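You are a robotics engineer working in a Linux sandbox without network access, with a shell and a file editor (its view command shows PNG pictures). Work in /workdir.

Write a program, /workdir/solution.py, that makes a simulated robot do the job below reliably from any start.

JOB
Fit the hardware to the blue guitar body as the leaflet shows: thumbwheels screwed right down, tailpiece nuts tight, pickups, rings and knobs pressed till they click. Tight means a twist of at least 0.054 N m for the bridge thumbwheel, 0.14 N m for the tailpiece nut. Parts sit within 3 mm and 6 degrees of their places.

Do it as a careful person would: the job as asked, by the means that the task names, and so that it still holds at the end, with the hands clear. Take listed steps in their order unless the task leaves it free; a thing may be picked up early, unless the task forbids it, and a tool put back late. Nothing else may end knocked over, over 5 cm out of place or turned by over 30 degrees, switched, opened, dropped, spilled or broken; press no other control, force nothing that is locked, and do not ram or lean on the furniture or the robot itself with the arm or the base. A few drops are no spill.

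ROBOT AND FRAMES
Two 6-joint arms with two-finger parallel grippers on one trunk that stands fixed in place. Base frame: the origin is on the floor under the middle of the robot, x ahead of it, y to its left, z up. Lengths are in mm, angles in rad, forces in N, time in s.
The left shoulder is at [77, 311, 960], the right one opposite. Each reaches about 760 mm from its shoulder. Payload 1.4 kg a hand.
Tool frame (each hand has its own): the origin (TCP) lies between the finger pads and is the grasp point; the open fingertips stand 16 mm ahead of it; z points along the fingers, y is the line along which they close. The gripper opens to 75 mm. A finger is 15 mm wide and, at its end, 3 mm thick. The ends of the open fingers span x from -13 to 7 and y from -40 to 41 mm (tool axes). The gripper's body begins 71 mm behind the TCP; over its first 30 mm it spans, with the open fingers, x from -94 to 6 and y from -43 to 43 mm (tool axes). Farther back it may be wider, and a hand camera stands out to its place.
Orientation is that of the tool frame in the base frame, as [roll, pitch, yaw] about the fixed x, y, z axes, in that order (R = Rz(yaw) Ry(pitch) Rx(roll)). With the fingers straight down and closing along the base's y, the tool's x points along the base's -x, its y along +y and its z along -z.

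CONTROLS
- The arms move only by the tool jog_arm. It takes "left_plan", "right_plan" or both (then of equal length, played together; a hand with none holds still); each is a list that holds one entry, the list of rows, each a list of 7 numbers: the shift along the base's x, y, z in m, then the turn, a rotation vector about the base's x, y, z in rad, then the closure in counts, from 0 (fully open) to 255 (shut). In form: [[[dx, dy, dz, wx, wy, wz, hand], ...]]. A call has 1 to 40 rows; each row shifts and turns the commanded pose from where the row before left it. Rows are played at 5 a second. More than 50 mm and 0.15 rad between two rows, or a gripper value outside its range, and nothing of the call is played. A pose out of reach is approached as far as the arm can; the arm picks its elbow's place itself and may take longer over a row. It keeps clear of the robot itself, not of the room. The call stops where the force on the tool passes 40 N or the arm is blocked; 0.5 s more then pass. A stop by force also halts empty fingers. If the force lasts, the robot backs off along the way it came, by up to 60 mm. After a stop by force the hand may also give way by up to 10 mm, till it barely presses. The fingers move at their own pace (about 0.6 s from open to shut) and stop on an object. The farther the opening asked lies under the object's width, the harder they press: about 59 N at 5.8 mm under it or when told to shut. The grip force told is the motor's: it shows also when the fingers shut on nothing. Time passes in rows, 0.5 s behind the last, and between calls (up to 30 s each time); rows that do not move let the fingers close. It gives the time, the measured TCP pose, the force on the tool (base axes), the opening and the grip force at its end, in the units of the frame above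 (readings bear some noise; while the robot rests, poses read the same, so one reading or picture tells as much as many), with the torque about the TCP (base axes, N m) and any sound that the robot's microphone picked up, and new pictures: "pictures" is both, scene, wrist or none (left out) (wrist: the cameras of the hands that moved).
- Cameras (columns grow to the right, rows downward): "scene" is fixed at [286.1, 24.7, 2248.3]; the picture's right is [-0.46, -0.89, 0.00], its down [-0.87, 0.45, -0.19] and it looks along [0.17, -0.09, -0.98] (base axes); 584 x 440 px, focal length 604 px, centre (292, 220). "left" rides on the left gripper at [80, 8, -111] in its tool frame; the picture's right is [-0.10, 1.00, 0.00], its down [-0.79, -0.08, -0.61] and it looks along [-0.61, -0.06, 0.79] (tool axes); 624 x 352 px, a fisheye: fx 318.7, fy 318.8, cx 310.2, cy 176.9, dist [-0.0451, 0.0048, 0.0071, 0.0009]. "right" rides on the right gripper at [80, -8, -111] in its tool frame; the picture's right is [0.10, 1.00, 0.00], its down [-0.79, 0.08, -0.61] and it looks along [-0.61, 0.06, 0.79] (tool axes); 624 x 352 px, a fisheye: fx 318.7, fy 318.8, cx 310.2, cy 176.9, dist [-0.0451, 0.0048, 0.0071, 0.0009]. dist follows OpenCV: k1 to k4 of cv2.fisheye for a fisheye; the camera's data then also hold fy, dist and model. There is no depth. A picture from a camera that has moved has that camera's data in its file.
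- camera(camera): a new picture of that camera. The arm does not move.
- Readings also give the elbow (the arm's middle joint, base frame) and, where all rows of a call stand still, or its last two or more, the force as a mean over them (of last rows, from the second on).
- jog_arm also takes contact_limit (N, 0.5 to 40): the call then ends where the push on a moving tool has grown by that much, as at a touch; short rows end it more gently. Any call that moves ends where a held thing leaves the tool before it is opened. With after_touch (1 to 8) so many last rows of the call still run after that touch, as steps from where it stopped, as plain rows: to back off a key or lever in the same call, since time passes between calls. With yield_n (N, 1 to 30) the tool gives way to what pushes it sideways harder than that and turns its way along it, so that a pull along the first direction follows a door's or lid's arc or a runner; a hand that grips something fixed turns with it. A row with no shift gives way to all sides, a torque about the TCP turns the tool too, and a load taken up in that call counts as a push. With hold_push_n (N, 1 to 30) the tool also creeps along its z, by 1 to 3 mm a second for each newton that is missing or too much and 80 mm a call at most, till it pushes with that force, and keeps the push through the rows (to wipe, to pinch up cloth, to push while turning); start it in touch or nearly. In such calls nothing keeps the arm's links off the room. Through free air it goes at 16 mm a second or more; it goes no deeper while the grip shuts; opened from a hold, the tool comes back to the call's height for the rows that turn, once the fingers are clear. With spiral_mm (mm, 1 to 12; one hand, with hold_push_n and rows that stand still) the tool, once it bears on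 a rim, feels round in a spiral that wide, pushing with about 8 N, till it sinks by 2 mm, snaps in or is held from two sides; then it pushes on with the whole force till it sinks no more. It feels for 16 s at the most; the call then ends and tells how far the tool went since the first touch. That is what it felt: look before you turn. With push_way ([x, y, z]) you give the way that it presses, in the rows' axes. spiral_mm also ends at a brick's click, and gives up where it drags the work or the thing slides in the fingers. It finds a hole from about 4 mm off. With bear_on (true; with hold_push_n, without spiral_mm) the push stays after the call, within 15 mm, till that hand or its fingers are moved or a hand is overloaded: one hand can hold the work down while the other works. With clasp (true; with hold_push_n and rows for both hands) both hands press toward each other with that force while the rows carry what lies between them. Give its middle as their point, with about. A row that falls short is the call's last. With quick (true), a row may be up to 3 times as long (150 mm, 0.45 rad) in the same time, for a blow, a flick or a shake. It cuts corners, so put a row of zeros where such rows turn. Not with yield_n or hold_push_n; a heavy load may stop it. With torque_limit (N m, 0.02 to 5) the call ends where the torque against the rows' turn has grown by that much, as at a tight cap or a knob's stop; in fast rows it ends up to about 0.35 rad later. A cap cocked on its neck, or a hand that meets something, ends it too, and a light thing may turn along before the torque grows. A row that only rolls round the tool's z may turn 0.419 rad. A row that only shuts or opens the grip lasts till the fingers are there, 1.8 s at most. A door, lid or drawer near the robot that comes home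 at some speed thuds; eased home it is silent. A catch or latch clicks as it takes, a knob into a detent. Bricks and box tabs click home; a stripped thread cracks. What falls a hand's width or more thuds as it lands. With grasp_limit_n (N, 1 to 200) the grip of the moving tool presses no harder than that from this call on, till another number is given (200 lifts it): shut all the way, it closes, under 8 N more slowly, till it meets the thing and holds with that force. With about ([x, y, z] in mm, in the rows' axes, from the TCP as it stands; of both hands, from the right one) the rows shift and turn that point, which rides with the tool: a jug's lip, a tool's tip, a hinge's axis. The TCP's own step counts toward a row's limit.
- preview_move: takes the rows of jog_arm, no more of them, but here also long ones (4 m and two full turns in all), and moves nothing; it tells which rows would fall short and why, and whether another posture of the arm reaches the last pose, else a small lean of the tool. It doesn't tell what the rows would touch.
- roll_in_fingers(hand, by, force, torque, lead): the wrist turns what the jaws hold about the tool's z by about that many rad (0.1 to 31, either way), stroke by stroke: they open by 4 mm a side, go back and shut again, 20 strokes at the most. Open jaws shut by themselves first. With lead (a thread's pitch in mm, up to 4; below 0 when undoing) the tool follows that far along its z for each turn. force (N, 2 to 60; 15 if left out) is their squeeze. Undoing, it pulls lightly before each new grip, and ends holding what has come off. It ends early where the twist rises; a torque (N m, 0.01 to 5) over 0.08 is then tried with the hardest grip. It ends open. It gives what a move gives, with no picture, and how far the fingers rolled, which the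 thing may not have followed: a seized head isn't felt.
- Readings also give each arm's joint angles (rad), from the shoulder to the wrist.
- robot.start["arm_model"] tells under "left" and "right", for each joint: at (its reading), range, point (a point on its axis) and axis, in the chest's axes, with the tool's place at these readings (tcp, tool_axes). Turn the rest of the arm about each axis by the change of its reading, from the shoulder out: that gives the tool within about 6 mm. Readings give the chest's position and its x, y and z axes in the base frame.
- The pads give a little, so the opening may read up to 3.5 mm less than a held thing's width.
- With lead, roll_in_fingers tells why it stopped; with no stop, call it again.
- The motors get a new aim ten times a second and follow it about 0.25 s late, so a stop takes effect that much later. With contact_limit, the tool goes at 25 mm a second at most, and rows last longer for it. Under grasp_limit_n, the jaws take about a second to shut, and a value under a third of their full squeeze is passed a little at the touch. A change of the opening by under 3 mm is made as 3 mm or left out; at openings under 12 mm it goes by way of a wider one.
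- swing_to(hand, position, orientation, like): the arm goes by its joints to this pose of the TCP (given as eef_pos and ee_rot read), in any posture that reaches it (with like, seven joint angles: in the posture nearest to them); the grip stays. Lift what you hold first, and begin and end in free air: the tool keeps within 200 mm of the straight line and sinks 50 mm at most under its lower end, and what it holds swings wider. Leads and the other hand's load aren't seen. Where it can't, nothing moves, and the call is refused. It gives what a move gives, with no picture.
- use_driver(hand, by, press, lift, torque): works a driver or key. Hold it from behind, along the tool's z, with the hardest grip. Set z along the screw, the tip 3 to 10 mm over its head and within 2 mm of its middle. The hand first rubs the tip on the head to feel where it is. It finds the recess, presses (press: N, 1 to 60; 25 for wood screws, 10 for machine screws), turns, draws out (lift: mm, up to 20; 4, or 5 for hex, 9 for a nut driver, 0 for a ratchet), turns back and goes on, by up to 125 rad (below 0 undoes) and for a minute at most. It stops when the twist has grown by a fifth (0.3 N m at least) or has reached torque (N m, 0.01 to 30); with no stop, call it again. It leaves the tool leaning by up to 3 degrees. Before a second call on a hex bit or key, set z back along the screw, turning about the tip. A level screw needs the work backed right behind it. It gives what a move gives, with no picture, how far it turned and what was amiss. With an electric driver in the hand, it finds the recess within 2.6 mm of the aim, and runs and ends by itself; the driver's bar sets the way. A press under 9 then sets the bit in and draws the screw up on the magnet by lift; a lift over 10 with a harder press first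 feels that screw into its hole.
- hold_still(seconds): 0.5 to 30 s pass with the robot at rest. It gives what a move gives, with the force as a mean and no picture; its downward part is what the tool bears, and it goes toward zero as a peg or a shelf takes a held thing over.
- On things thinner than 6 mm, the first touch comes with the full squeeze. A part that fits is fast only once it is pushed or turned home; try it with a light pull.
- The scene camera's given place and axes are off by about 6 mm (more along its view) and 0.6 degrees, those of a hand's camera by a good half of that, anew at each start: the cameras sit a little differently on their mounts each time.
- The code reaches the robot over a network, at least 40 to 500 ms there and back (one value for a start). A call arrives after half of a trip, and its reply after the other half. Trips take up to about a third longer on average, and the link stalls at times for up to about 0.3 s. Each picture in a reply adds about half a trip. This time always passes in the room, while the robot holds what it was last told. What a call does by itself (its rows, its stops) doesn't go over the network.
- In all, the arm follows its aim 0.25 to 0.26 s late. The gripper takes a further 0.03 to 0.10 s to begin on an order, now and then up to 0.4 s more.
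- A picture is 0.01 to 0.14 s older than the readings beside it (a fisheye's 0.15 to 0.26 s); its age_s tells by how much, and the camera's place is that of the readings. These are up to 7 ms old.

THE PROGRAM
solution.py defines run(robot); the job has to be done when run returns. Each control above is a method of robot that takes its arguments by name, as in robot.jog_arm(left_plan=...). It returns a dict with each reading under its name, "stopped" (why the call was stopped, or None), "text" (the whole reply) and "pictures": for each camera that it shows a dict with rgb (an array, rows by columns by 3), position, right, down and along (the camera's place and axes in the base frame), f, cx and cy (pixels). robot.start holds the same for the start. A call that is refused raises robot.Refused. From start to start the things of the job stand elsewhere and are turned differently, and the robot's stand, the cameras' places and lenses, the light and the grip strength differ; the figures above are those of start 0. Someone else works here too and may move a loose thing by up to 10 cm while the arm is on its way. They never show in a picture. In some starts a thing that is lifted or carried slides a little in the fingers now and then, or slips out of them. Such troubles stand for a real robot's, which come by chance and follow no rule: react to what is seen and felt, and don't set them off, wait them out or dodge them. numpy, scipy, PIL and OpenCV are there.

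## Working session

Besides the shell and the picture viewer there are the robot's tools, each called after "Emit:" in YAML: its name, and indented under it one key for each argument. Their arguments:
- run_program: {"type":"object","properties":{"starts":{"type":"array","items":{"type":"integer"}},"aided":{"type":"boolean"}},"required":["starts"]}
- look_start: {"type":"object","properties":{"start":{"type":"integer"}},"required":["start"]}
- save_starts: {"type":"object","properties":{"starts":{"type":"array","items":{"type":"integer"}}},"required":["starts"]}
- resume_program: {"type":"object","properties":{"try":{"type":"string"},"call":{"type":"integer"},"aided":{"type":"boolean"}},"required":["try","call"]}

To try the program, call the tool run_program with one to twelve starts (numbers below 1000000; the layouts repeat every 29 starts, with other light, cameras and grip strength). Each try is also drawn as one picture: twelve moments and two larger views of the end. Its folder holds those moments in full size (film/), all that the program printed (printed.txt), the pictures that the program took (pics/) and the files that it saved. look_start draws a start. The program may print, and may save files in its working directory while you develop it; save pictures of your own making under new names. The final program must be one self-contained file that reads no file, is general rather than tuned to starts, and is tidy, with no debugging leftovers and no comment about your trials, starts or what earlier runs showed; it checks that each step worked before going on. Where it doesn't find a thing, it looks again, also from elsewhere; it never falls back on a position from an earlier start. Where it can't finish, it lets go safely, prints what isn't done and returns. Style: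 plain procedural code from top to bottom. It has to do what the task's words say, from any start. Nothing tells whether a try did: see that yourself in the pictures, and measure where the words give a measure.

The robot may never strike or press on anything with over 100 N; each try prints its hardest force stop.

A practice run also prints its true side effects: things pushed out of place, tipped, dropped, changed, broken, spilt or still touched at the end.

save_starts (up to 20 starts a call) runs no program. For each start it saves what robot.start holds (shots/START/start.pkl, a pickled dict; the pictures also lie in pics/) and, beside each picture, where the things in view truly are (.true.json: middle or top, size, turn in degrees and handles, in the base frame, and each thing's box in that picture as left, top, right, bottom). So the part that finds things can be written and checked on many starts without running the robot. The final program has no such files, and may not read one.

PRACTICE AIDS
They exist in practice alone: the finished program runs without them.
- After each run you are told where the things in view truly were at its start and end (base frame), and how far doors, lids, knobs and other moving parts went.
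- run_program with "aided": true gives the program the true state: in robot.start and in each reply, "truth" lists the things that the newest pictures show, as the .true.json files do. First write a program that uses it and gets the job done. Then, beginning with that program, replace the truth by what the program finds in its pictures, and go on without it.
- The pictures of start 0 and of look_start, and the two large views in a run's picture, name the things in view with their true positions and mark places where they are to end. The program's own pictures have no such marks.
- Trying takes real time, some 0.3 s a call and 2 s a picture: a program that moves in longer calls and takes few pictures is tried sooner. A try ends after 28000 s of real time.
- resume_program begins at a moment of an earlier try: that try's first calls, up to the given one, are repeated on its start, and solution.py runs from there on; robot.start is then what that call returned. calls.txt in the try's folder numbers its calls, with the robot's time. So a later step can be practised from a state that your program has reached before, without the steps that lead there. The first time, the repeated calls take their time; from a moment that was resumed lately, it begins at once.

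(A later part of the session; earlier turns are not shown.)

```bash
cd /workdir; cat src/c_see.py src/d_body.py
```

```text
# ---------------------------------------------------------------- edge models
# An edge model is a function of the camera's place in a thing's frame. It gives rows of: point (3),
# direction along the edge (3), direction across it (3) and the colour channel that rises across it.

ANY, BINDING, CAVITY, METAL, BRIGHT = range(5)
CHANNELS = np.array([[0, 0, 0], [0.6, 0.3, -0.1], [0.6, -0.3, -0.7], [1, 0, -1], [1 / 3] * 3], np.float32)

# The body's frame lies in its top face; y runs from the neck to the tail.
OUTLINE = np.array([
    OUTLINE_POINTS])
BRIDGE_CAVITY, NECK_CAVITY = np.array([0.0, 13.55, 0.0]), np.array([0.0, -81.75, 0.0])
STUDS = np.array([[41.4, 109.0, 0.0], [-41.0, 109.0, 0.0]])
POSTS = np.array([[37.35, 61.65, 0.0], [-37.0, 61.65, 0.0]])
POTS = np.array([[-78.05, 159.3, 0.0], [-127.5, 139.1, 0.0], [-83.2, 58.75, 0.0], [-133.55, 83.9, 0.0]])
BARE_SPOT = np.array([90.0, 150.0, 4.0])
STUD_TOP, POST_TOP, POT_TOP = 28.7, 21.7, 13.1
TABLE_Z, TRAY_Z, BODY_Z = 740.0, 746.0, 785.3

# A finger's outline as its camera sees it: x, distance from the pad's face and z, in the tool's frame.
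FINGER = np.array([(8.14, 21.8, -52.32), (6.31, 7.18, -12.19), (6.09, 2.5, 14.96), (5.34, 0.17, 15.95),
                   (-5.42, 0.18, 15.96), (-18.87, 0.15, 0.7), (-42.91, 1.76, -26.55)])


def edge_rows(points, along, across, channel):
    return np.c_[points, np.broadcast_to(along, points.shape), np.broadcast_to(across, points.shape),
                 np.full(len(points), channel)]


def straight_edge(start, end, across, channel, count):
    start, end = np.array(start, float), np.array(end, float)
    share = (np.arange(count)[:, None] + 0.5) / count * 0.92 + 0.04
    return edge_rows(start + share * (end - start), unit(end - start), across, channel)


def rim_edge(middle, radius, angles, channel):
    out = np.c_[np.cos(angles), np.sin(angles), 0 * angles]
    return edge_rows(middle + radius * out, np.cross(UP, out), -out, channel)


def flank_edges(foot, radius, low, high, eye, channel, count):
    """The two sides of an upright cylinder as seen from the eye."""
    away = foot[:2] - eye[:2]
    rows = []
    for side in (1, -1):
        angle = np.arctan2(away[1], away[0]) + side * (np.pi / 2 + np.arcsin(min(radius / np.hypot(*away), 1)))
        out = np.array([np.cos(angle), np.sin(angle), 0])
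        rows.append(straight_edge(foot + radius * out + low * UP, foot + radius * out + high * UP, -out, channel, count))
    return np.vstack(rows)


def body_outline():
    length = np.r_[0, np.cumsum(np.linalg.norm(np.diff(OUTLINE, axis=0), axis=1))]
    curve, at = CubicSpline(length, np.c_[OUTLINE, 0 * length]), np.arange(2, length[-1], 4.0)
    along = unit(curve(at, 1))
    return edge_rows(curve(at), along, np.cross(along, UP), BINDING)


BODY_OUTLINE = body_outline()


def body_edges(body, eye):
    """The outline, and those cavities and pins that are still bare."""
    rows = [BODY_OUTLINE, straight_edge((-27.1, -120.2, 0), (26.8, -120.2, 0), (0, -1, 0), CAVITY, 14)]
    rows += [straight_edge((x, -120.2, 0), (x, -185, 0), (-np.sign(x), 0, 0), CAVITY, 14) for x in (-27.1, 26.8)]

    def bare(place):
        return all(np.linalg.norm(place[:2] - covered[:2]) > 1 for covered in body['covered'])

    for middle in filter(bare, (BRIDGE_CAVITY, NECK_CAVITY)):
        for side in (1, -1):
            corner = side * np.array([35.66, 19.65, 0])
            rows.append(straight_edge(middle + corner, middle + corner * (-1, 1, 0), (0, -side, 0), CAVITY, 20))
            rows.append(straight_edge(middle + corner, middle + corner * (1, -1, 0), (-side, 0, 0), CAVITY, 12))
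    for pins, radius, top in ((STUDS, 3.95, STUD_TOP), (POSTS, 2.1, POST_TOP), (POTS, 2.75, POT_TOP)):
        for foot in filter(bare, pins):
            away = np.arctan2(foot[1] - eye[1], foot[0] - eye[0])
            rows.append(flank_edges(foot, radius, 0.45 * top, top - 1, eye, METAL, 6))
            rows.append(rim_edge(foot + top * UP, radius - 0.6, away + np.array([-0.4, 0, 0.4]), METAL))
    return np.vstack(rows)


def finger_edges(width):
    rows = []
    for side in (1, -1):
        corners = (FINGER + (0, width / 2, 0)) * (1, side, 1)
        for k, count in enumerate((10, 8, 1, 2, 10, 4) if width > 20 else (10, 8, 1)):
            rows.append(straight_edge(corners[k], corners[k + 1], (0, side if k < 2 else -side, 2 * (1 < k < 4)), BRIGHT, count))
    return np.vstack(rows)


# ---------------------------------------------------------------- fitting edge models to pictures

def find_edges(picture, camera, rows, reach):
    """Seeks each model edge within `reach` pixels. Gives the pixels, normals, weights and what is in view."""
    view = inverse(camera)
    points = carry(view, rows[:, :3])
    uv = pixels(picture, points)
    along = unit(pixels(picture, points + 0.1 * rows[:, 3:6] @ view[:3, :3].T) - uv)
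    normal = along[:, ::-1] * (1, -1)
    normal *= np.sign(np.sum(normal * (pixels(picture, points + 0.1 * rows[:, 6:9] @ view[:3, :3].T) - uv), 1))[:, None]
    offsets = np.arange(-reach - 1, reach + 1.01, 0.5)
    image = np.asarray(picture['rgb'], np.float32)
    profile = sum(sample(image, (uv + a * along)[:, None] + offsets[:, None] * normal[:, None]) for a in (-1, 0, 1)) / 3
    rise, offsets = profile[:, 4:] - profile[:, :-4], offsets[2:-2]
    channel = rows[:, 9].astype(int)
    rise = np.where((channel == ANY)[:, None], np.linalg.norm(rise, axis=2), np.sum(rise * CHANNELS[channel][:, None], 2))
    best = np.argmax(np.minimum(rise, 40 + 0.2 * rise) * (1 - 0.3 * (offsets / reach) ** 2), 1)
    inner = best.clip(1, len(offsets) - 2)
    before, peak, after = (rise[np.arange(len(rows)), inner + k] for k in (-1, 0, 1))
    offset = offsets[inner] + 0.5 * np.clip(0.5 * (before - after) / np.minimum(before - 2 * peak + after, -1e-3), -1, 1)
    visible = in_view(picture, uv) & (points[:, 2] > 20)
    weight = visible * (best == inner) * (peak > 12) * np.minimum(peak / 40, 1)
    return uv + offset[:, None] * normal, normal, weight, visible


def edge_misses(picture, camera, rows, found, normal):
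    """Each edge's miss in pixels, and its change with a shift and turn of the camera in the model's frame."""
    view = inverse(camera)
    points = carry(view, rows[:, :3])
    uv = pixels(picture, points)
    slope = np.stack([np.sum((pixels(picture, points + 0.05 * axis) - uv) * normal, 1) / 0.05 for axis in view[:3, :3].T], 1)
    return np.sum((found - uv) * normal, 1), -np.c_[slope, np.cross(rows[:, :3], slope)]


def fit_edges(picture, model, camera, spread, start, reaches):
    """Fits the camera's pose in a model's frame, given a guess and the spread about it.

    Gives the change, what the edges tell about it, and the numbers of edges matched and in view.
    """
    prior, d = np.linalg.inv(spread), start.copy()
    for reach in reaches:
        rows = model((twist(d) @ camera)[:3, 3])
        found, normal, weight, visible = find_edges(picture, twist(d) @ camera, rows, reach)
        for k in range(3):
            miss, J = edge_misses(picture, twist(d) @ camera, rows, found, normal)
            trust = 2 * weight / (1 + (miss / max(0.7, reach / (2 + k))) ** 2) ** 2
            told = (J.T * trust) @ J
            d = untwist(twist(np.linalg.solve(told + prior, J.T @ (trust * miss) - prior @ d)) @ twist(d))
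    return d, told, np.sum((weight > 0) * np.exp(-(miss / 1.2) ** 2)), visible.sum()


def calibrate_mount(arm, views):
    """Corrects the camera's place on the hand from pictures of the fingers at several openings."""
    prior = np.diag([3.0 ** -2] * 3 + [0.005 ** -2] * 3)
    stated = mount = arm['mount']
    for reach in (18, 14, 10, 8, 6, 4, 3, 3, 3):
        lever = np.eye(6)
        lever[:3, 3:] = np.cross(np.eye(3), mount[:3, 3]).T
        told, pull = prior.copy(), prior @ step_between(mount, stated)
        for picture, width in views:
            rows = finger_edges(width)
            found, normal, weight, _ = find_edges(picture, mount, rows, reach)
            miss, J = edge_misses(picture, mount, rows, found, normal)
            J, trust = J @ np.linalg.inv(lever), 8 * weight / (1 + (3 * miss / reach) ** 2) ** 2
            told, pull = told + (J.T * trust) @ J, pull + J.T @ (trust * miss)
        mount = stepped(mount, np.linalg.solve(told, pull))
    arm['mount'] = mount


def shadow(arm, picture, shapes):
    """The pixels that convex shapes, given in the tool's frame, hide."""
    hidden = np.zeros(picture['rgb'].shape[:2], np.uint8)
    for shape in shapes:
        corners = np.int32(np.round(pixels(picture, carry(inverse(arm['mount']), shape))))
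        cv2.fillConvexPoly(hidden, cv2.convexHull(corners), 1)
    return cv2.dilate(hidden, cv2.getStructuringElement(cv2.MORPH_ELLIPSE, (9, 9)))


def hand_shadow(arm, picture):
    carriage = [(x, y, z) for x, z in ((6, -60), (20, -100)) for y in np.linspace(-65, 65, 9)]
    finger = np.r_[FINGER, [(-60, 1, -55), (8, 0, -60), (8, 30, -62)]] + (0, arm['width'] / 2, 0)
    return shadow(arm, picture, [carriage, finger, finger * (1, -1, 1)])


def picture_of(arm):
    """The hand camera's picture. Pictures are older than their readings, so the arm must have come to rest."""
    robot, hand, patience = arm['world']['robot'], arm['hand'], 8

    def still(A, B):
        return np.linalg.norm(A[:3, 3] - B[:3, 3]) < 0.45 or patience == 0

    while arm['picture'] is None:
        patience, before = patience - 1, read_pose(arm['reply'], hand)
        now = read_pose(take_reply(arm, robot.hold_still(seconds=0.5)), hand)
        if still(before, now):
            picture = robot.camera(camera=hand)['pictures'][hand]
            if still(now @ arm['stated mount'], stated_camera(picture)):
                arm['picture'] = dict(picture, hidden=hand_shadow(arm, picture), rgb=picture['rgb'].astype(np.float32))
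    return arm['picture']


# ---------------------------------------------------------------- the filter

def adjoint(T):
    """Carries a small shift and turn from T's frame into the frame that T is given in."""
    out = np.kron(np.eye(2), T[:3, :3])
    out[:3, 3:] = np.cross(T[:3, 3], T[:3, :3].T).T
    return out


def tool_change(arm):
    """How the tool's pose, in its own frame, changes with the filter state."""
    T, J = jacobian(arm, true_joints(arm))
    H = np.zeros((6, STATES))
    H[:, arm['slot']] = np.kron(np.eye(2), T[:3, :3].T) @ J @ error_terms(arm, arm['q'])
    H[:, arm['slot']][:, :6] = adjoint(inverse(T) @ WORK_MIDDLE)
    return H


def reset_spread(world, thing, spread):
    slot = thing['slot']
    world['spread'][slot] = world['spread'][:, slot] = 0
    world['spread'][slot, slot] = np.diag(np.square(spread))


def widen_spread(world, thing, spread):
    world['spread'][thing['slot'], thing['slot']] += np.diag(np.square(spread))


def track(arm, thing, tries=1, enough=0.5, again=2):
    """Finds a thing near its expected place in the hand's picture, and corrects what is known.

    Gives the share of its edges that matched, or 0 if it is not there.
    """
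    world, picture = arm['world'], picture_of(arm)
    held = arm['held'] is thing
    if arm['held'] and not held:
        load = carry(arm['held']['pose'], part_edges(arm['held'], carry(inverse(arm['held']['pose']), arm['mount'][:3, 3]))[:, :3])
        picture = dict(picture, hidden=picture['hidden'] | shadow(arm, picture, [load]))
    hand = inverse(thing['pose']) if held else inverse(thing['pose']) @ tool(arm)
    camera = hand @ arm['mount']
    H = np.zeros((6, STATES)) if held else adjoint(hand) @ tool_change(arm)
    H[:, thing['slot']] = -np.eye(6)
    noise = adjoint(camera) @ np.diag([0.08 ** 2] * 3 + [0.0004 ** 2] * 3) @ adjoint(camera).T
    spread = H @ world['spread'] @ H.T + noise + np.diag([0.08 ** 2] * 3 + [0.0003 ** 2] * 3)

    def model(eye):
        return thing['edges'](thing, eye)

    rows = model(camera[:3, 3])
    found, normal, _, visible = find_edges(picture, camera, rows, 1)
    if visible.sum() < thing['fewest']:
        return 0
    J = edge_misses(picture, camera, rows, found, normal)[1][visible]
    doubt = np.sqrt(np.percentile(np.sum(J @ spread * J, 1), 80))
    reaches = [r for r in (20, 14, 9, 6, 4) if r < min(2.5 * doubt + 4, thing['farthest'] if again == 2 else 7)] + [3, 2.5, 2.5]
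    draws = np.random.default_rng(0).multivariate_normal(np.zeros(6), spread, tries, method='eigh')
    draws[0], best = 0, None
    for start in draws:
        d, told, matched, seen = fit_edges(picture, model, camera, spread, start, reaches)
        score = matched - 0.5 * d @ np.linalg.solve(spread, d)
        if best is None or score > best[0]:
            best = score, d, told, matched / max(seen, thing['fewest'])
        if best[3] > 0.8:
            break
    _, d, told, share = best
    if share < enough:
        return 0
    prior = np.linalg.inv(spread)
    gain = world['spread'] @ H.T @ prior
    world['state'] += gain @ d
    for other in filter(None, (world['body'], world['part'])):
        other['pose'] = other['pose'] @ twist(world['state'][other['slot']])
    world['state'][BODY_SLOT:] = 0
    if again and (np.linalg.norm(d[:3]) > 4 or np.linalg.norm(d[3:]) > 0.02):
        return track(arm, thing, 1, enough, again - 1)
    world['spread'] -= gain @ (spread - np.linalg.inv(prior + told)) @ gain.T
    world['spread'] = (world['spread'] + world['spread'].T) / 2
    return share


def new_world(robot):
    spread = np.diag(np.r_[ARM_SPREAD, ARM_SPREAD, np.zeros(12)] ** 2)
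    body = dict(edges=body_edges, slot=slice(BODY_SLOT, BODY_SLOT + 6), covered=[], fewest=55, farthest=21, pose=None)
    world = dict(robot=robot, state=np.zeros(STATES), spread=spread, body=body, part=None, clicks=0, fitted=[])
    for hand in ARM_SLOT:
        world[hand] = new_arm(world, hand)
    return world


# ---------------------------------------------------------------- finding the body

SIDE = {'left': 1, 'right': -1}


def azimuth(arm, place):
    away = np.asarray(place)[:2] - arm['points'][0, :2]
    return np.arctan2(away[1], away[0])


def pinch_pose(place, tip, yaw, lean, roll=0.0):
    """The hand's pose with its pads on the upright through `place` and its lowest point `tip` above it."""
    pads = place + (tip + 5.9 * np.cos(lean) + 5.7 * np.sin(lean)) * UP
    return pose(pads, yaw * UP) @ pose(turn=(roll, 0, 0)) @ hand_pose((0, 0, 0), 0, lean) @ pose((0, 0, -10))


def least_lean(arm, place, tips, yaw, lowest=0.0, roll=0.0):
    """The smallest lean with which the hand reaches these heights over a place, or None."""
    for lean in np.arange(lowest, 48 * DEG, 2 * DEG):
        if all(within_reach(arm, pinch_pose(place, tip, yaw, lean, roll)) for tip in tips):
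            return lean
    return None


def plan_view(picture, camera, corner, shape, height, scale):
    """The picture drawn on a level plane, rows along x and columns along y, and what is in view of it."""
    x, y = np.indices(shape) * scale
    points = carry(inverse(camera), np.stack([corner[0] + x, corner[1] + y, height + 0 * x], -1))
    uv = pixels(picture, points)
    return sample(np.asarray(picture['rgb'], np.float32), uv), in_view(picture, uv) & (points[..., 2] > 20)


def match_shape(picture, camera, rows, height, area, scale, period, count):
    """The best scores and poses of a flat edge model on a level plane, within an area given by two corners.

    Directions count as doubled angles, so that edges match whichever of their sides is the brighter.
    """
    corner, shape = np.array(area[0], float), np.int32(np.subtract(area[1], area[0]) / scale)
    image, seen = plan_view(picture, camera, corner, shape, height, scale)
    slope_x, slope_y = np.gradient(cv2.GaussianBlur(image, (0, 0), 0.7), axis=(0, 1))
    lines = seen * np.sum((slope_x + 1j * slope_y) ** 2, 2) / (np.sum(slope_x ** 2 + slope_y ** 2, 2) + 100)
    maps = np.float32([lines.real, lines.imag, seen])
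    half = int(np.linalg.norm(rows[:, :2], axis=1).max() / scale) + 2
    best, best_yaw = np.zeros(shape), np.zeros(shape)
    for yaw in np.linspace(0, period, int(period * half / 2) + 1, endpoint=False):
        x, y = np.int32(carry(pose(turn=yaw * UP), rows[:, :3])[:, :2].T / scale + half + 0.5)
        across = 2 * (np.arctan2(rows[:, 7], rows[:, 6]) + yaw)
        sums = []
        for values, weights in zip(maps, (np.cos(across), np.sin(across), 1)):
            kernel = np.zeros((2 * half + 1,) * 2, np.float32)
            np.add.at(kernel, (x, y), weights)
            sums.append(cv2.filter2D(values, -1, kernel, borderType=cv2.BORDER_CONSTANT))
        score = (sums[0] + sums[1]) / np.maximum(sums[2], 0.75 * len(rows))
        best, best_yaw = np.maximum(best, score), np.where(score > best, yaw, best_yaw)
    peaks = [tuple(peak) for peak in np.argwhere((best > 0.25) & (best == cv2.dilate(best, np.ones((9, 9)))))]
    peaks.sort(key=lambda peak: -best[peak])
    return [(best[peak], pose((*(corner + scale * np.array(peak)), height), best_yaw[peak] * UP)) for peak in peaks[:count]]


def guess_body(body, picture, camera):
    rows = body_edges(body, 1000 * UP)
    matches = match_shape(picture, camera, rows[rows[:, 2] == 0], BODY_Z, ((100, -600), (1000, 600)), 3.0, 2 * np.pi, 1)
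    return [T for _, T in matches]


def viewpoint(arm, place, target, lean=0.2):
    """A hand pose at this place whose camera faces the target."""
    away = np.asarray(target)[:2] - np.asarray(place)[:2]
    return hand_pose(place, np.arctan2(away[1], away[0]), lean)


def park(arm):
    rise(arm, 880)
    move(arm, hand_pose((330, SIDE[arm['hand']] * 390, 950), 0, 0.1))
    swing(arm, arm['command'])


def calibrate_camera(arm):
    move(arm, hand_pose((400, SIDE[arm['hand']] * 130, 900), -SIDE[arm['hand']] * 0.45, 0))
    views = []
    for opening in (50, 25, 0, 75):
        set_jaws(arm, opening)
        views.append((picture_of(arm), arm['width']))
    calibrate_mount(arm, views)


def find_body(arm):
    """Finds the body with the scene camera's help, or else with the hand's camera alone."""
    world, body, side = arm['world'], arm['world']['body'], SIDE[arm['hand']]
    for place in ((400, 120, 940), (380, 20, 960), (420, 220, 920), (340, 100, 1000)):
        park(arm)
        scene = world['robot'].camera(camera='scene')['pictures']['scene']
        guesses = guess_body(body, scene, stated_camera(scene))
        target = guesses[0][:3, 3] if guesses else (600, 0)
        move(arm, viewpoint(arm, np.multiply(place, (1, side, 1)), target, 0.1))
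        for body['pose'] in guesses + guess_body(body, picture_of(arm), tool(arm) @ arm['mount']):
            reset_spread(world, body, (15, 15, 0.5, 0.001, 0.001, 0.05))
            if track(arm, body, tries=25, enough=0.65):
                return True
    return False


def learn_arm(arm):
    """Looks at the body from several poses, which tells the arm's errors."""
    body, side, seen = arm['world']['body'], SIDE[arm['hand']], 0
    for place, turn, lean in (((400, 100, 930), 0, 0.1), ((470, 180, 880), 0.35, 0.4), ((440, 0, 870), -0.3, 0.35),
                              ((370, 40, 860), 0.4, 0.05)):
        place = np.multiply(place, (1, side, 1)) + (0, 0.5 * body['pose'][1, 3], 0)
        view = viewpoint(arm, place, body['pose'][:3, 3], lean)
        view = hand_pose(place, heading(view) + np.pi + side * turn, lean)
        if within_reach(arm, view):
            move(arm, view)
            seen += track(arm, body, tries=25, enough=0.65) > 0
    return seen >= 2
```

```bash
cd /workdir; cat src/e_parts.py src/f_work.py src/g_find.py
```

```text
# ---------------------------------------------------------------- the parts
# A part's frame lies in the middle of its foot, with x along its length. Shapes: a drum is (radius, low, high),
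# a disc (x, y, height, radius), a plate (half length, half width, height), a box also has its low height.

POLES = [(x, y) for x in (-25.5, -15.3, -5.1, 5.1, 15.3, 25.5) for y in (-9, 9)]
KINDS = {
    'thumbwheel': dict(hand='left', width=20.5, top=6, tip=-2.5, mouth=POST_TOP, rest=5.0, home=2.7, twist=0.054,
                       pitch=0.8, squeeze=40, peg=753, drums=[(10.25, 0.5, 6)], discs=[(0, 0, 6, 10.25), (0, 0, 6, 3.3)]),
    'nut': dict(hand='left', width=18.6, top=15, tip=7, mouth=STUD_TOP, rest=25.0, home=17.5, twist=0.14,
                pitch=1.25, squeeze=200, dark=False, drums=[(9.3, 0, 13)], discs=[(0, 0, 15, 7.9), (0, 0, 14.2, 9.3)]),
    'black knob': dict(hand='left', width=24.5, top=16, tip=7, mouth=POT_TOP, rest=3.0, home=1.8, straddle=0,
                       dark=True, drums=[(12.2, 0, 13)], discs=[(0, 0, 15.3, 12.15)]),
    'gold knob': dict(hand='left', width=24.5, top=16, tip=7, mouth=POT_TOP, rest=3.0, home=1.8, straddle=0,
                      dark=False, drums=[(12.4, 0, 13)], discs=[(0, 0, 14.8, 12.3), (0, 0, 16, 8.95)]),
    'tailpiece': dict(hand='right', width=19.2, top=14, tip=2.5, mouth=STUD_TOP, rest=4.0, home=4.0,
                      boxes=[(52.3, 9.6, 11.4, 0)], discs=[(x, 0, 11.4, 4.7) for x in (-41.2, 41.2)]),
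    'bridge': dict(hand='right', width=13.6, top=14, tip=2.5, mouth=POST_TOP, rest=8.7, home=8.7,
                   sure=1.0, boxes=[(44.2, 6.8, 9.4, 0)], discs=[(x, 0, 9.4, 3.1) for x in (-37.1, 37.1)]),
    'ring': dict(hand='right', width=46, top=8, tip=1.5, mouth=11.5, rest=1.2, home=0, straddle=41,
                 boxes=[(45, 23, 6.9, 0)], plates=[(35.5, 19.4, 6.9)]),
    'black pickup': dict(hand='right', width=38, top=28, tip=17, mouth=0, rest=-15.3, home=-16.5, straddle=0,
                         dark=True, boxes=[(33, 18.8, 26.9, 0.4)], discs=[(x, y, 27.5, 2.3) for x, y in POLES]),
    'silver pickup': dict(hand='right', width=38, top=28, tip=17, mouth=0, rest=-15.3, home=-16.5, straddle=0,
                          dark=False, sure=0.74, boxes=[(33.9, 18.7, 26.5, 1.6)], discs=[(x, y, 27.5, 2.3) for x, y in POLES])}


def plate_edges(half_x, half_y, height, facing=None):
    """The sides of a level rectangle; with `facing`, only those turned toward that point."""
    rows = [np.zeros((0, 10))]
    corners = np.array([(1, 1), (-1, 1), (-1, -1), (1, -1), (1, 1)]) * (half_x, half_y)
    for start, end in zip(corners, corners[1:]):
        out = np.cross(unit(np.r_[end - start, 0]), UP)
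        if facing is None or (facing[:2] - start) @ out[:2] > 20:
            count = max(6, int(np.linalg.norm(end - start) / 4))
            rows.append(straight_edge(np.r_[start, height], np.r_[end, height], -out, ANY, count))
    return np.vstack(rows)


def part_edges(part, eye):
    kind, rows = KINDS[part['kind']], []
    for x, y, height, radius in kind.get('discs', []):
        count = 24 if radius > 6 else 16 if radius > 3 else 8
        rows.append(rim_edge((x, y, height), radius, np.arange(count) * 2 * np.pi / count, ANY))
    for radius, low, high in kind.get('drums', []):
        rows.append(flank_edges(np.zeros(3), radius, low, high, eye, ANY, 5))
        rows.append(rim_edge(low * UP, radius, np.arctan2(eye[1], eye[0]) + np.linspace(-1.3, 1.3, 10), ANY))
    for half_x, half_y, height, low in kind.get('boxes', []):
        rows += [plate_edges(half_x, half_y, height), plate_edges(half_x, half_y, low, eye)]
    rows += [plate_edges(*plate) for plate in kind.get('plates', [])]
    return np.vstack(rows)


def new_part(world, kind, T):
    world['part'] = dict(kind=kind, edges=part_edges, slot=slice(PART_SLOT, STATES), fewest=16, farthest=15, pose=T)
    return world['part']


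def is_round(kind):
    return 'drums' in KINDS[kind]


# ---------------------------------------------------------------- guided moves

def seek(arm, thing, spreads, enough):
    """Tracks a thing, allowing in turn for ever larger moves of it. Gives the share of matched edges."""
    world = arm['world']
    for spread, tries in spreads:
        known = world['spread'].copy()
        widen_spread(world, thing, spread)
        share = track(arm, thing, tries, enough)
        if share:
            return share
        world['spread'] = known
    return 0


def look(arm, doubt=0.1):
    """Corrects what is known of the arm and the body by the hand's picture."""
    spreads = [(np.array([1, 1, 0, 0, 0, 0.006]) * mm, tries) for mm, tries in ((doubt, 4), (doubt + 3, 10), (doubt + 10, 25))]
    return seek(arm, arm['world']['body'], spreads, 0.62)


def on_body(world, place):
    return carry(world['body']['pose'], place)


def go_and_look(arm, goal):
    """Goes to the pose that `goal()` gives and sees the body from there; if it is gone, finds it anew."""
    for _ in range(3):
        aimed = goal()
        move(arm, shifted(aimed, max(tool(arm)[2, 3] - aimed[2, 3], 0) * UP), aimed)
        if not look(arm):
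            print('BODY LOST')  # dbg
            snap(arm, 'lost')  # dbg
            find_body(arm)
        elif np.linalg.norm(goal()[:3, 3] - aimed[:3, 3]) < 15:
            return True
    return False


def push_on(arm):
    return arm['reply'][arm['hand'] + '_contact_force'][2]


def glide(arm, goal, trim=0):
    """Goes to a true pose, with each joint's command led ahead by what its friction holds back."""
    q = readings_for(arm, goal)[0]
    play(arm, line(arm['command'], chain(arm, q + trim + FRICTION * np.tanh((q - arm['q']) / (0.4 * DEG)))[0], 12))
    return q - arm['q']


def settle(arm, goal, tolerance, tries=6):
    """Glides to a true pose till the miss forward, sideways and upward is within the tolerance. Gives the miss."""
    trim = np.zeros(6)
    for attempt in range(tries):
        trim += 0.5 * (attempt > 0) * glide(arm, goal, trim=trim)
        miss = step_between(tool(arm), goal)[:3] @ pose(turn=heading(goal) * UP)[:3, :3]
        print('      settle', miss)  # dbg
        if (np.abs(miss) < tolerance).all() or (miss[2] < -3 and push_on(arm) > 4):
            break
    return miss


def loaded(arm, shift, force):
    """The present command, changed so that the tool shifts and then exerts the force."""
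    here = tool(arm)
    return stepped(arm['command'], step_between(command_for(arm, here), command_for(arm, shifted(here, shift), force)))


def pull_body(arm, shift):
    """Slides the body over the table by its near stud, which also turns it."""
    world, body = arm['world'], arm['world']['body']
    yaw = azimuth(arm, on_body(world, STUDS[1]))
    lean = least_lean(arm, on_body(world, STUDS[1]), (8, 45), yaw, 25 * DEG)
    if lean is None or not go_and_look(arm, lambda: hand_pose(on_body(world, STUDS[1] + 54 * UP), yaw, lean)):
        return
    set_jaws(arm, 30)
    stud, middle = on_body(world, STUDS[1] + 24 * UP), body['pose'][:3, 3]
    settle(arm, hand_pose(stud, yaw, lean), (2.5, 2.5, 2))
    set_jaws(arm, 0, grasp_limit_n=200)
    body['pose'] = pose(middle + shift, np.cross(stud - middle, shift)[2] / 205 ** 2 * UP) @ pose(-middle) @ body['pose']
    way = on_body(world, STUDS[1] + 24 * UP) - stud
    play(arm, [command_for(arm, hand_pose(stud + share * way, yaw + 0.2 * share, lean), unit(shift) * min(10, 30 * share))
               for share in np.arange(1, 13) / 12])
    move(arm, tool(arm))
    set_jaws(arm, 30)
    move(arm, shifted(tool(arm), 35 * UP))
    if not look(arm, 8):
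        find_body(arm)


# ---------------------------------------------------------------- finding the parts

# Where a hand looks from: ahead of the robot, and to its own side of where the body lay.
TRAY_VIEWS = [(350, 345), (500, 345), (350, 450), (490, 450)]
OTHER_VIEWS = [(510, 395), (420, 300), (300, 400), (420, 540), (570, 330), (560, 470), (450, 220), (300, 230)]
BODY_VIEWS = [(400, 120), (260, 100), (400, 0), (260, 0), (400, -100)]
AROUND = np.arange(-180, 180, 15) * DEG


def looks_dark(picture, camera, kind):
    """Whether a part's top is black rather than metal. The camera's pose is given in the part's frame."""
    ring = rim_edge(kind['top'] * UP, 0.27 * kind['width'], np.arange(12) * np.pi / 6, ANY)[:, :3]
    red, _, blue = np.median(sample(picture['rgb'], pixels(picture, carry(inverse(camera), ring))), 0)
    return red < 0.7 * np.percentile(picture['rgb'][picture['hidden'] == 0, 0], 80) and blue > 0.38 * red


def sight_parts(picture, camera, hand, area, floor):
    """The parts that stand on a floor in this area, as (score, kind, pose). Each place goes to its best match."""
    matches = []
    for name, kind in KINDS.items():
        if kind['hand'] != hand:
            continue
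        part = dict(kind=name)
        rows = part_edges(part, np.array([1, 0, 1000]))
        rows = rows[(rows[:, 2] > rows[:, 2].max() - 2) & (rows[:, 5] == 0)]
        top, foot = rows[:, 2].mean(), max(floor, kind.get('peg', 0))
        scale, period = (1.0, 0) if is_round(name) else (1.3, np.pi)
        spread = np.diag(np.square([1.5, 1.5, 1.5, 0.002, 0.002, 0.01 * period + 1e-4]))
        for score, T in match_shape(picture, camera, rows, foot + top, area, scale, period, 8):
            eye = inverse(shifted(T, -top * UP)) @ camera
            d, _, matched, seen = fit_edges(picture, lambda at: part_edges(part, at), eye, spread, np.zeros(6), (3, 2.5, 2.5))
            eye, whole = twist(d) @ eye, len(part_edges(part, eye[:3, 3]))
            if kind.get('dark') in (None, looks_dark(picture, eye, kind)):
                matches.append((matched / max(seen, 0.9 * whole) + 0.4 * score, name, camera @ inverse(eye)))
    winners = []
    for match in sorted(matches, key=lambda match: -match[0]):
        if not any(overlap(match, winner) for winner in winners):
            winners.append(match)
    return winners


def overlap(match, other):
    widths = KINDS[match[1]]['width'] + KINDS[other[1]]['width']
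    off = np.abs(inverse(other[2]) @ match[2])[:2, 3]
    return np.hypot(*off) < 0.45 * widths if is_round(other[1]) else (off < (55, 0.45 * widths)).all()


def felt_around(picture, camera, foot, radii):
    """Which spots on circles about a part show a tray's green or red felt, and which are in sight at all."""
    out = np.c_[np.cos(AROUND), np.sin(AROUND), 0 * AROUND]
    uv = pixels(picture, carry(inverse(camera), foot + np.multiply.outer(radii, out)))
    red, green, _ = np.moveaxis(sample(picture['rgb'], uv) + 1.0, -1, 0)
    seen = in_view(picture, uv) & (out[:, :2] @ unit((foot - camera[:3, 3])[:2]) < 0.7)
    return seen & ((green / red - red / 850 > 0.73) | (green / red + red / 850 < 0.7)), seen


def crowding(part, yaw):
    """How much a tray beside the part is in the fingers' way at this yaw of the hand, from 0 to 1."""
    in_way = np.sin(AROUND - yaw) ** 2 + 0.4 * np.maximum(np.cos(AROUND - yaw), 0)
    return part['beside'] @ in_way / (part['beside'].sum() + 1)


def over_body(world, point):
    x, y, _ = carry(inverse(world['body']['pose']), point)
    return cv2.pointPolygonTest(np.float32(OUTLINE), (x, y), False) > 0


def loose_part(arm, kind, floor):
    """A part of this kind that the hand's picture shows loose on the table's level or on the body, or None."""
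    world, picture, camera = arm['world'], picture_of(arm), tool(arm) @ arm['mount']
    eye, area = camera[:3, 3], tool(arm)[:2, 3] + np.array([(-120, -200), (220, 200)])
    width, top = KINDS[kind]['width'], KINDS[kind]['top']
    for score, name, T in sight_parts(picture, camera, arm['hand'], area, floor):
        ray = (T[:3, 3] + top * UP - eye) / (T[2, 3] + top - eye[2])
        fitted = any(np.linalg.norm(on_body(world, place)[:2] - T[:2, 3]) < 12 for place in world['fitted'])
        if name != kind or score < KINDS[kind].get('sure', 0.85) or fitted:
            continue
        if over_body(world, eye + ray * (BODY_Z + top - eye[2])) != (floor == BODY_Z):
            continue
        felt, seen = felt_around(picture, camera, np.r_[T[:2, 3], floor], width / 2 + np.arange(4, 23, 3))
        if floor == TRAY_Z and felt[:3].sum() < 0.33 * seen[:3].sum():
            floor = TABLE_Z
        foot = KINDS[kind].get('peg', floor) if floor == TRAY_Z else floor
        part = new_part(world, kind, pose(eye + ray * (foot + top - eye[2]) - top * UP, heading(T) * UP))
        part.update(floor=floor, beside=felt.mean(0) * (floor == TABLE_Z))
        reset_spread(world, part, (4, 4, 3.5 if foot > floor else 1.2, 0.002, 0.002, 1e-4 if is_round(kind) else 0.03))
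        print('FOUND', kind, round(score, 2), part['pose'][:3, 3], round(felt[:3].sum() / seen[:3].sum(), 2), arm['reply']['time'])  # dbg
        return part
    return None


def find_part(arm, kind, first):
    """Looks for a loose part over the tray, beginning with one of the views, then around it and on the body."""
    world, first = arm['world'], first % len(TRAY_VIEWS)
    for view in TRAY_VIEWS[first:] + TRAY_VIEWS[:first] + OTHER_VIEWS + BODY_VIEWS:
        place = (view[0], world['middle'] + SIDE[arm['hand']] * view[1], 860)
        poses = [T for T in (hand_pose(place, 0, lean) for lean in np.arange(0.1, 0.7, 0.05)) if within_reach(arm, T)]
        if not poses:
            continue
        rise(arm)
        arm['grip'] = closure(75)
        move(arm, poses[0])
        look(arm)
        snap(arm, 'over', kind=kind, view=view)  # dbg
        part = loose_part(arm, kind, TRAY_Z) or view in BODY_VIEWS and loose_part(arm, kind, BODY_Z)
        if part:
            return part
    return None
```

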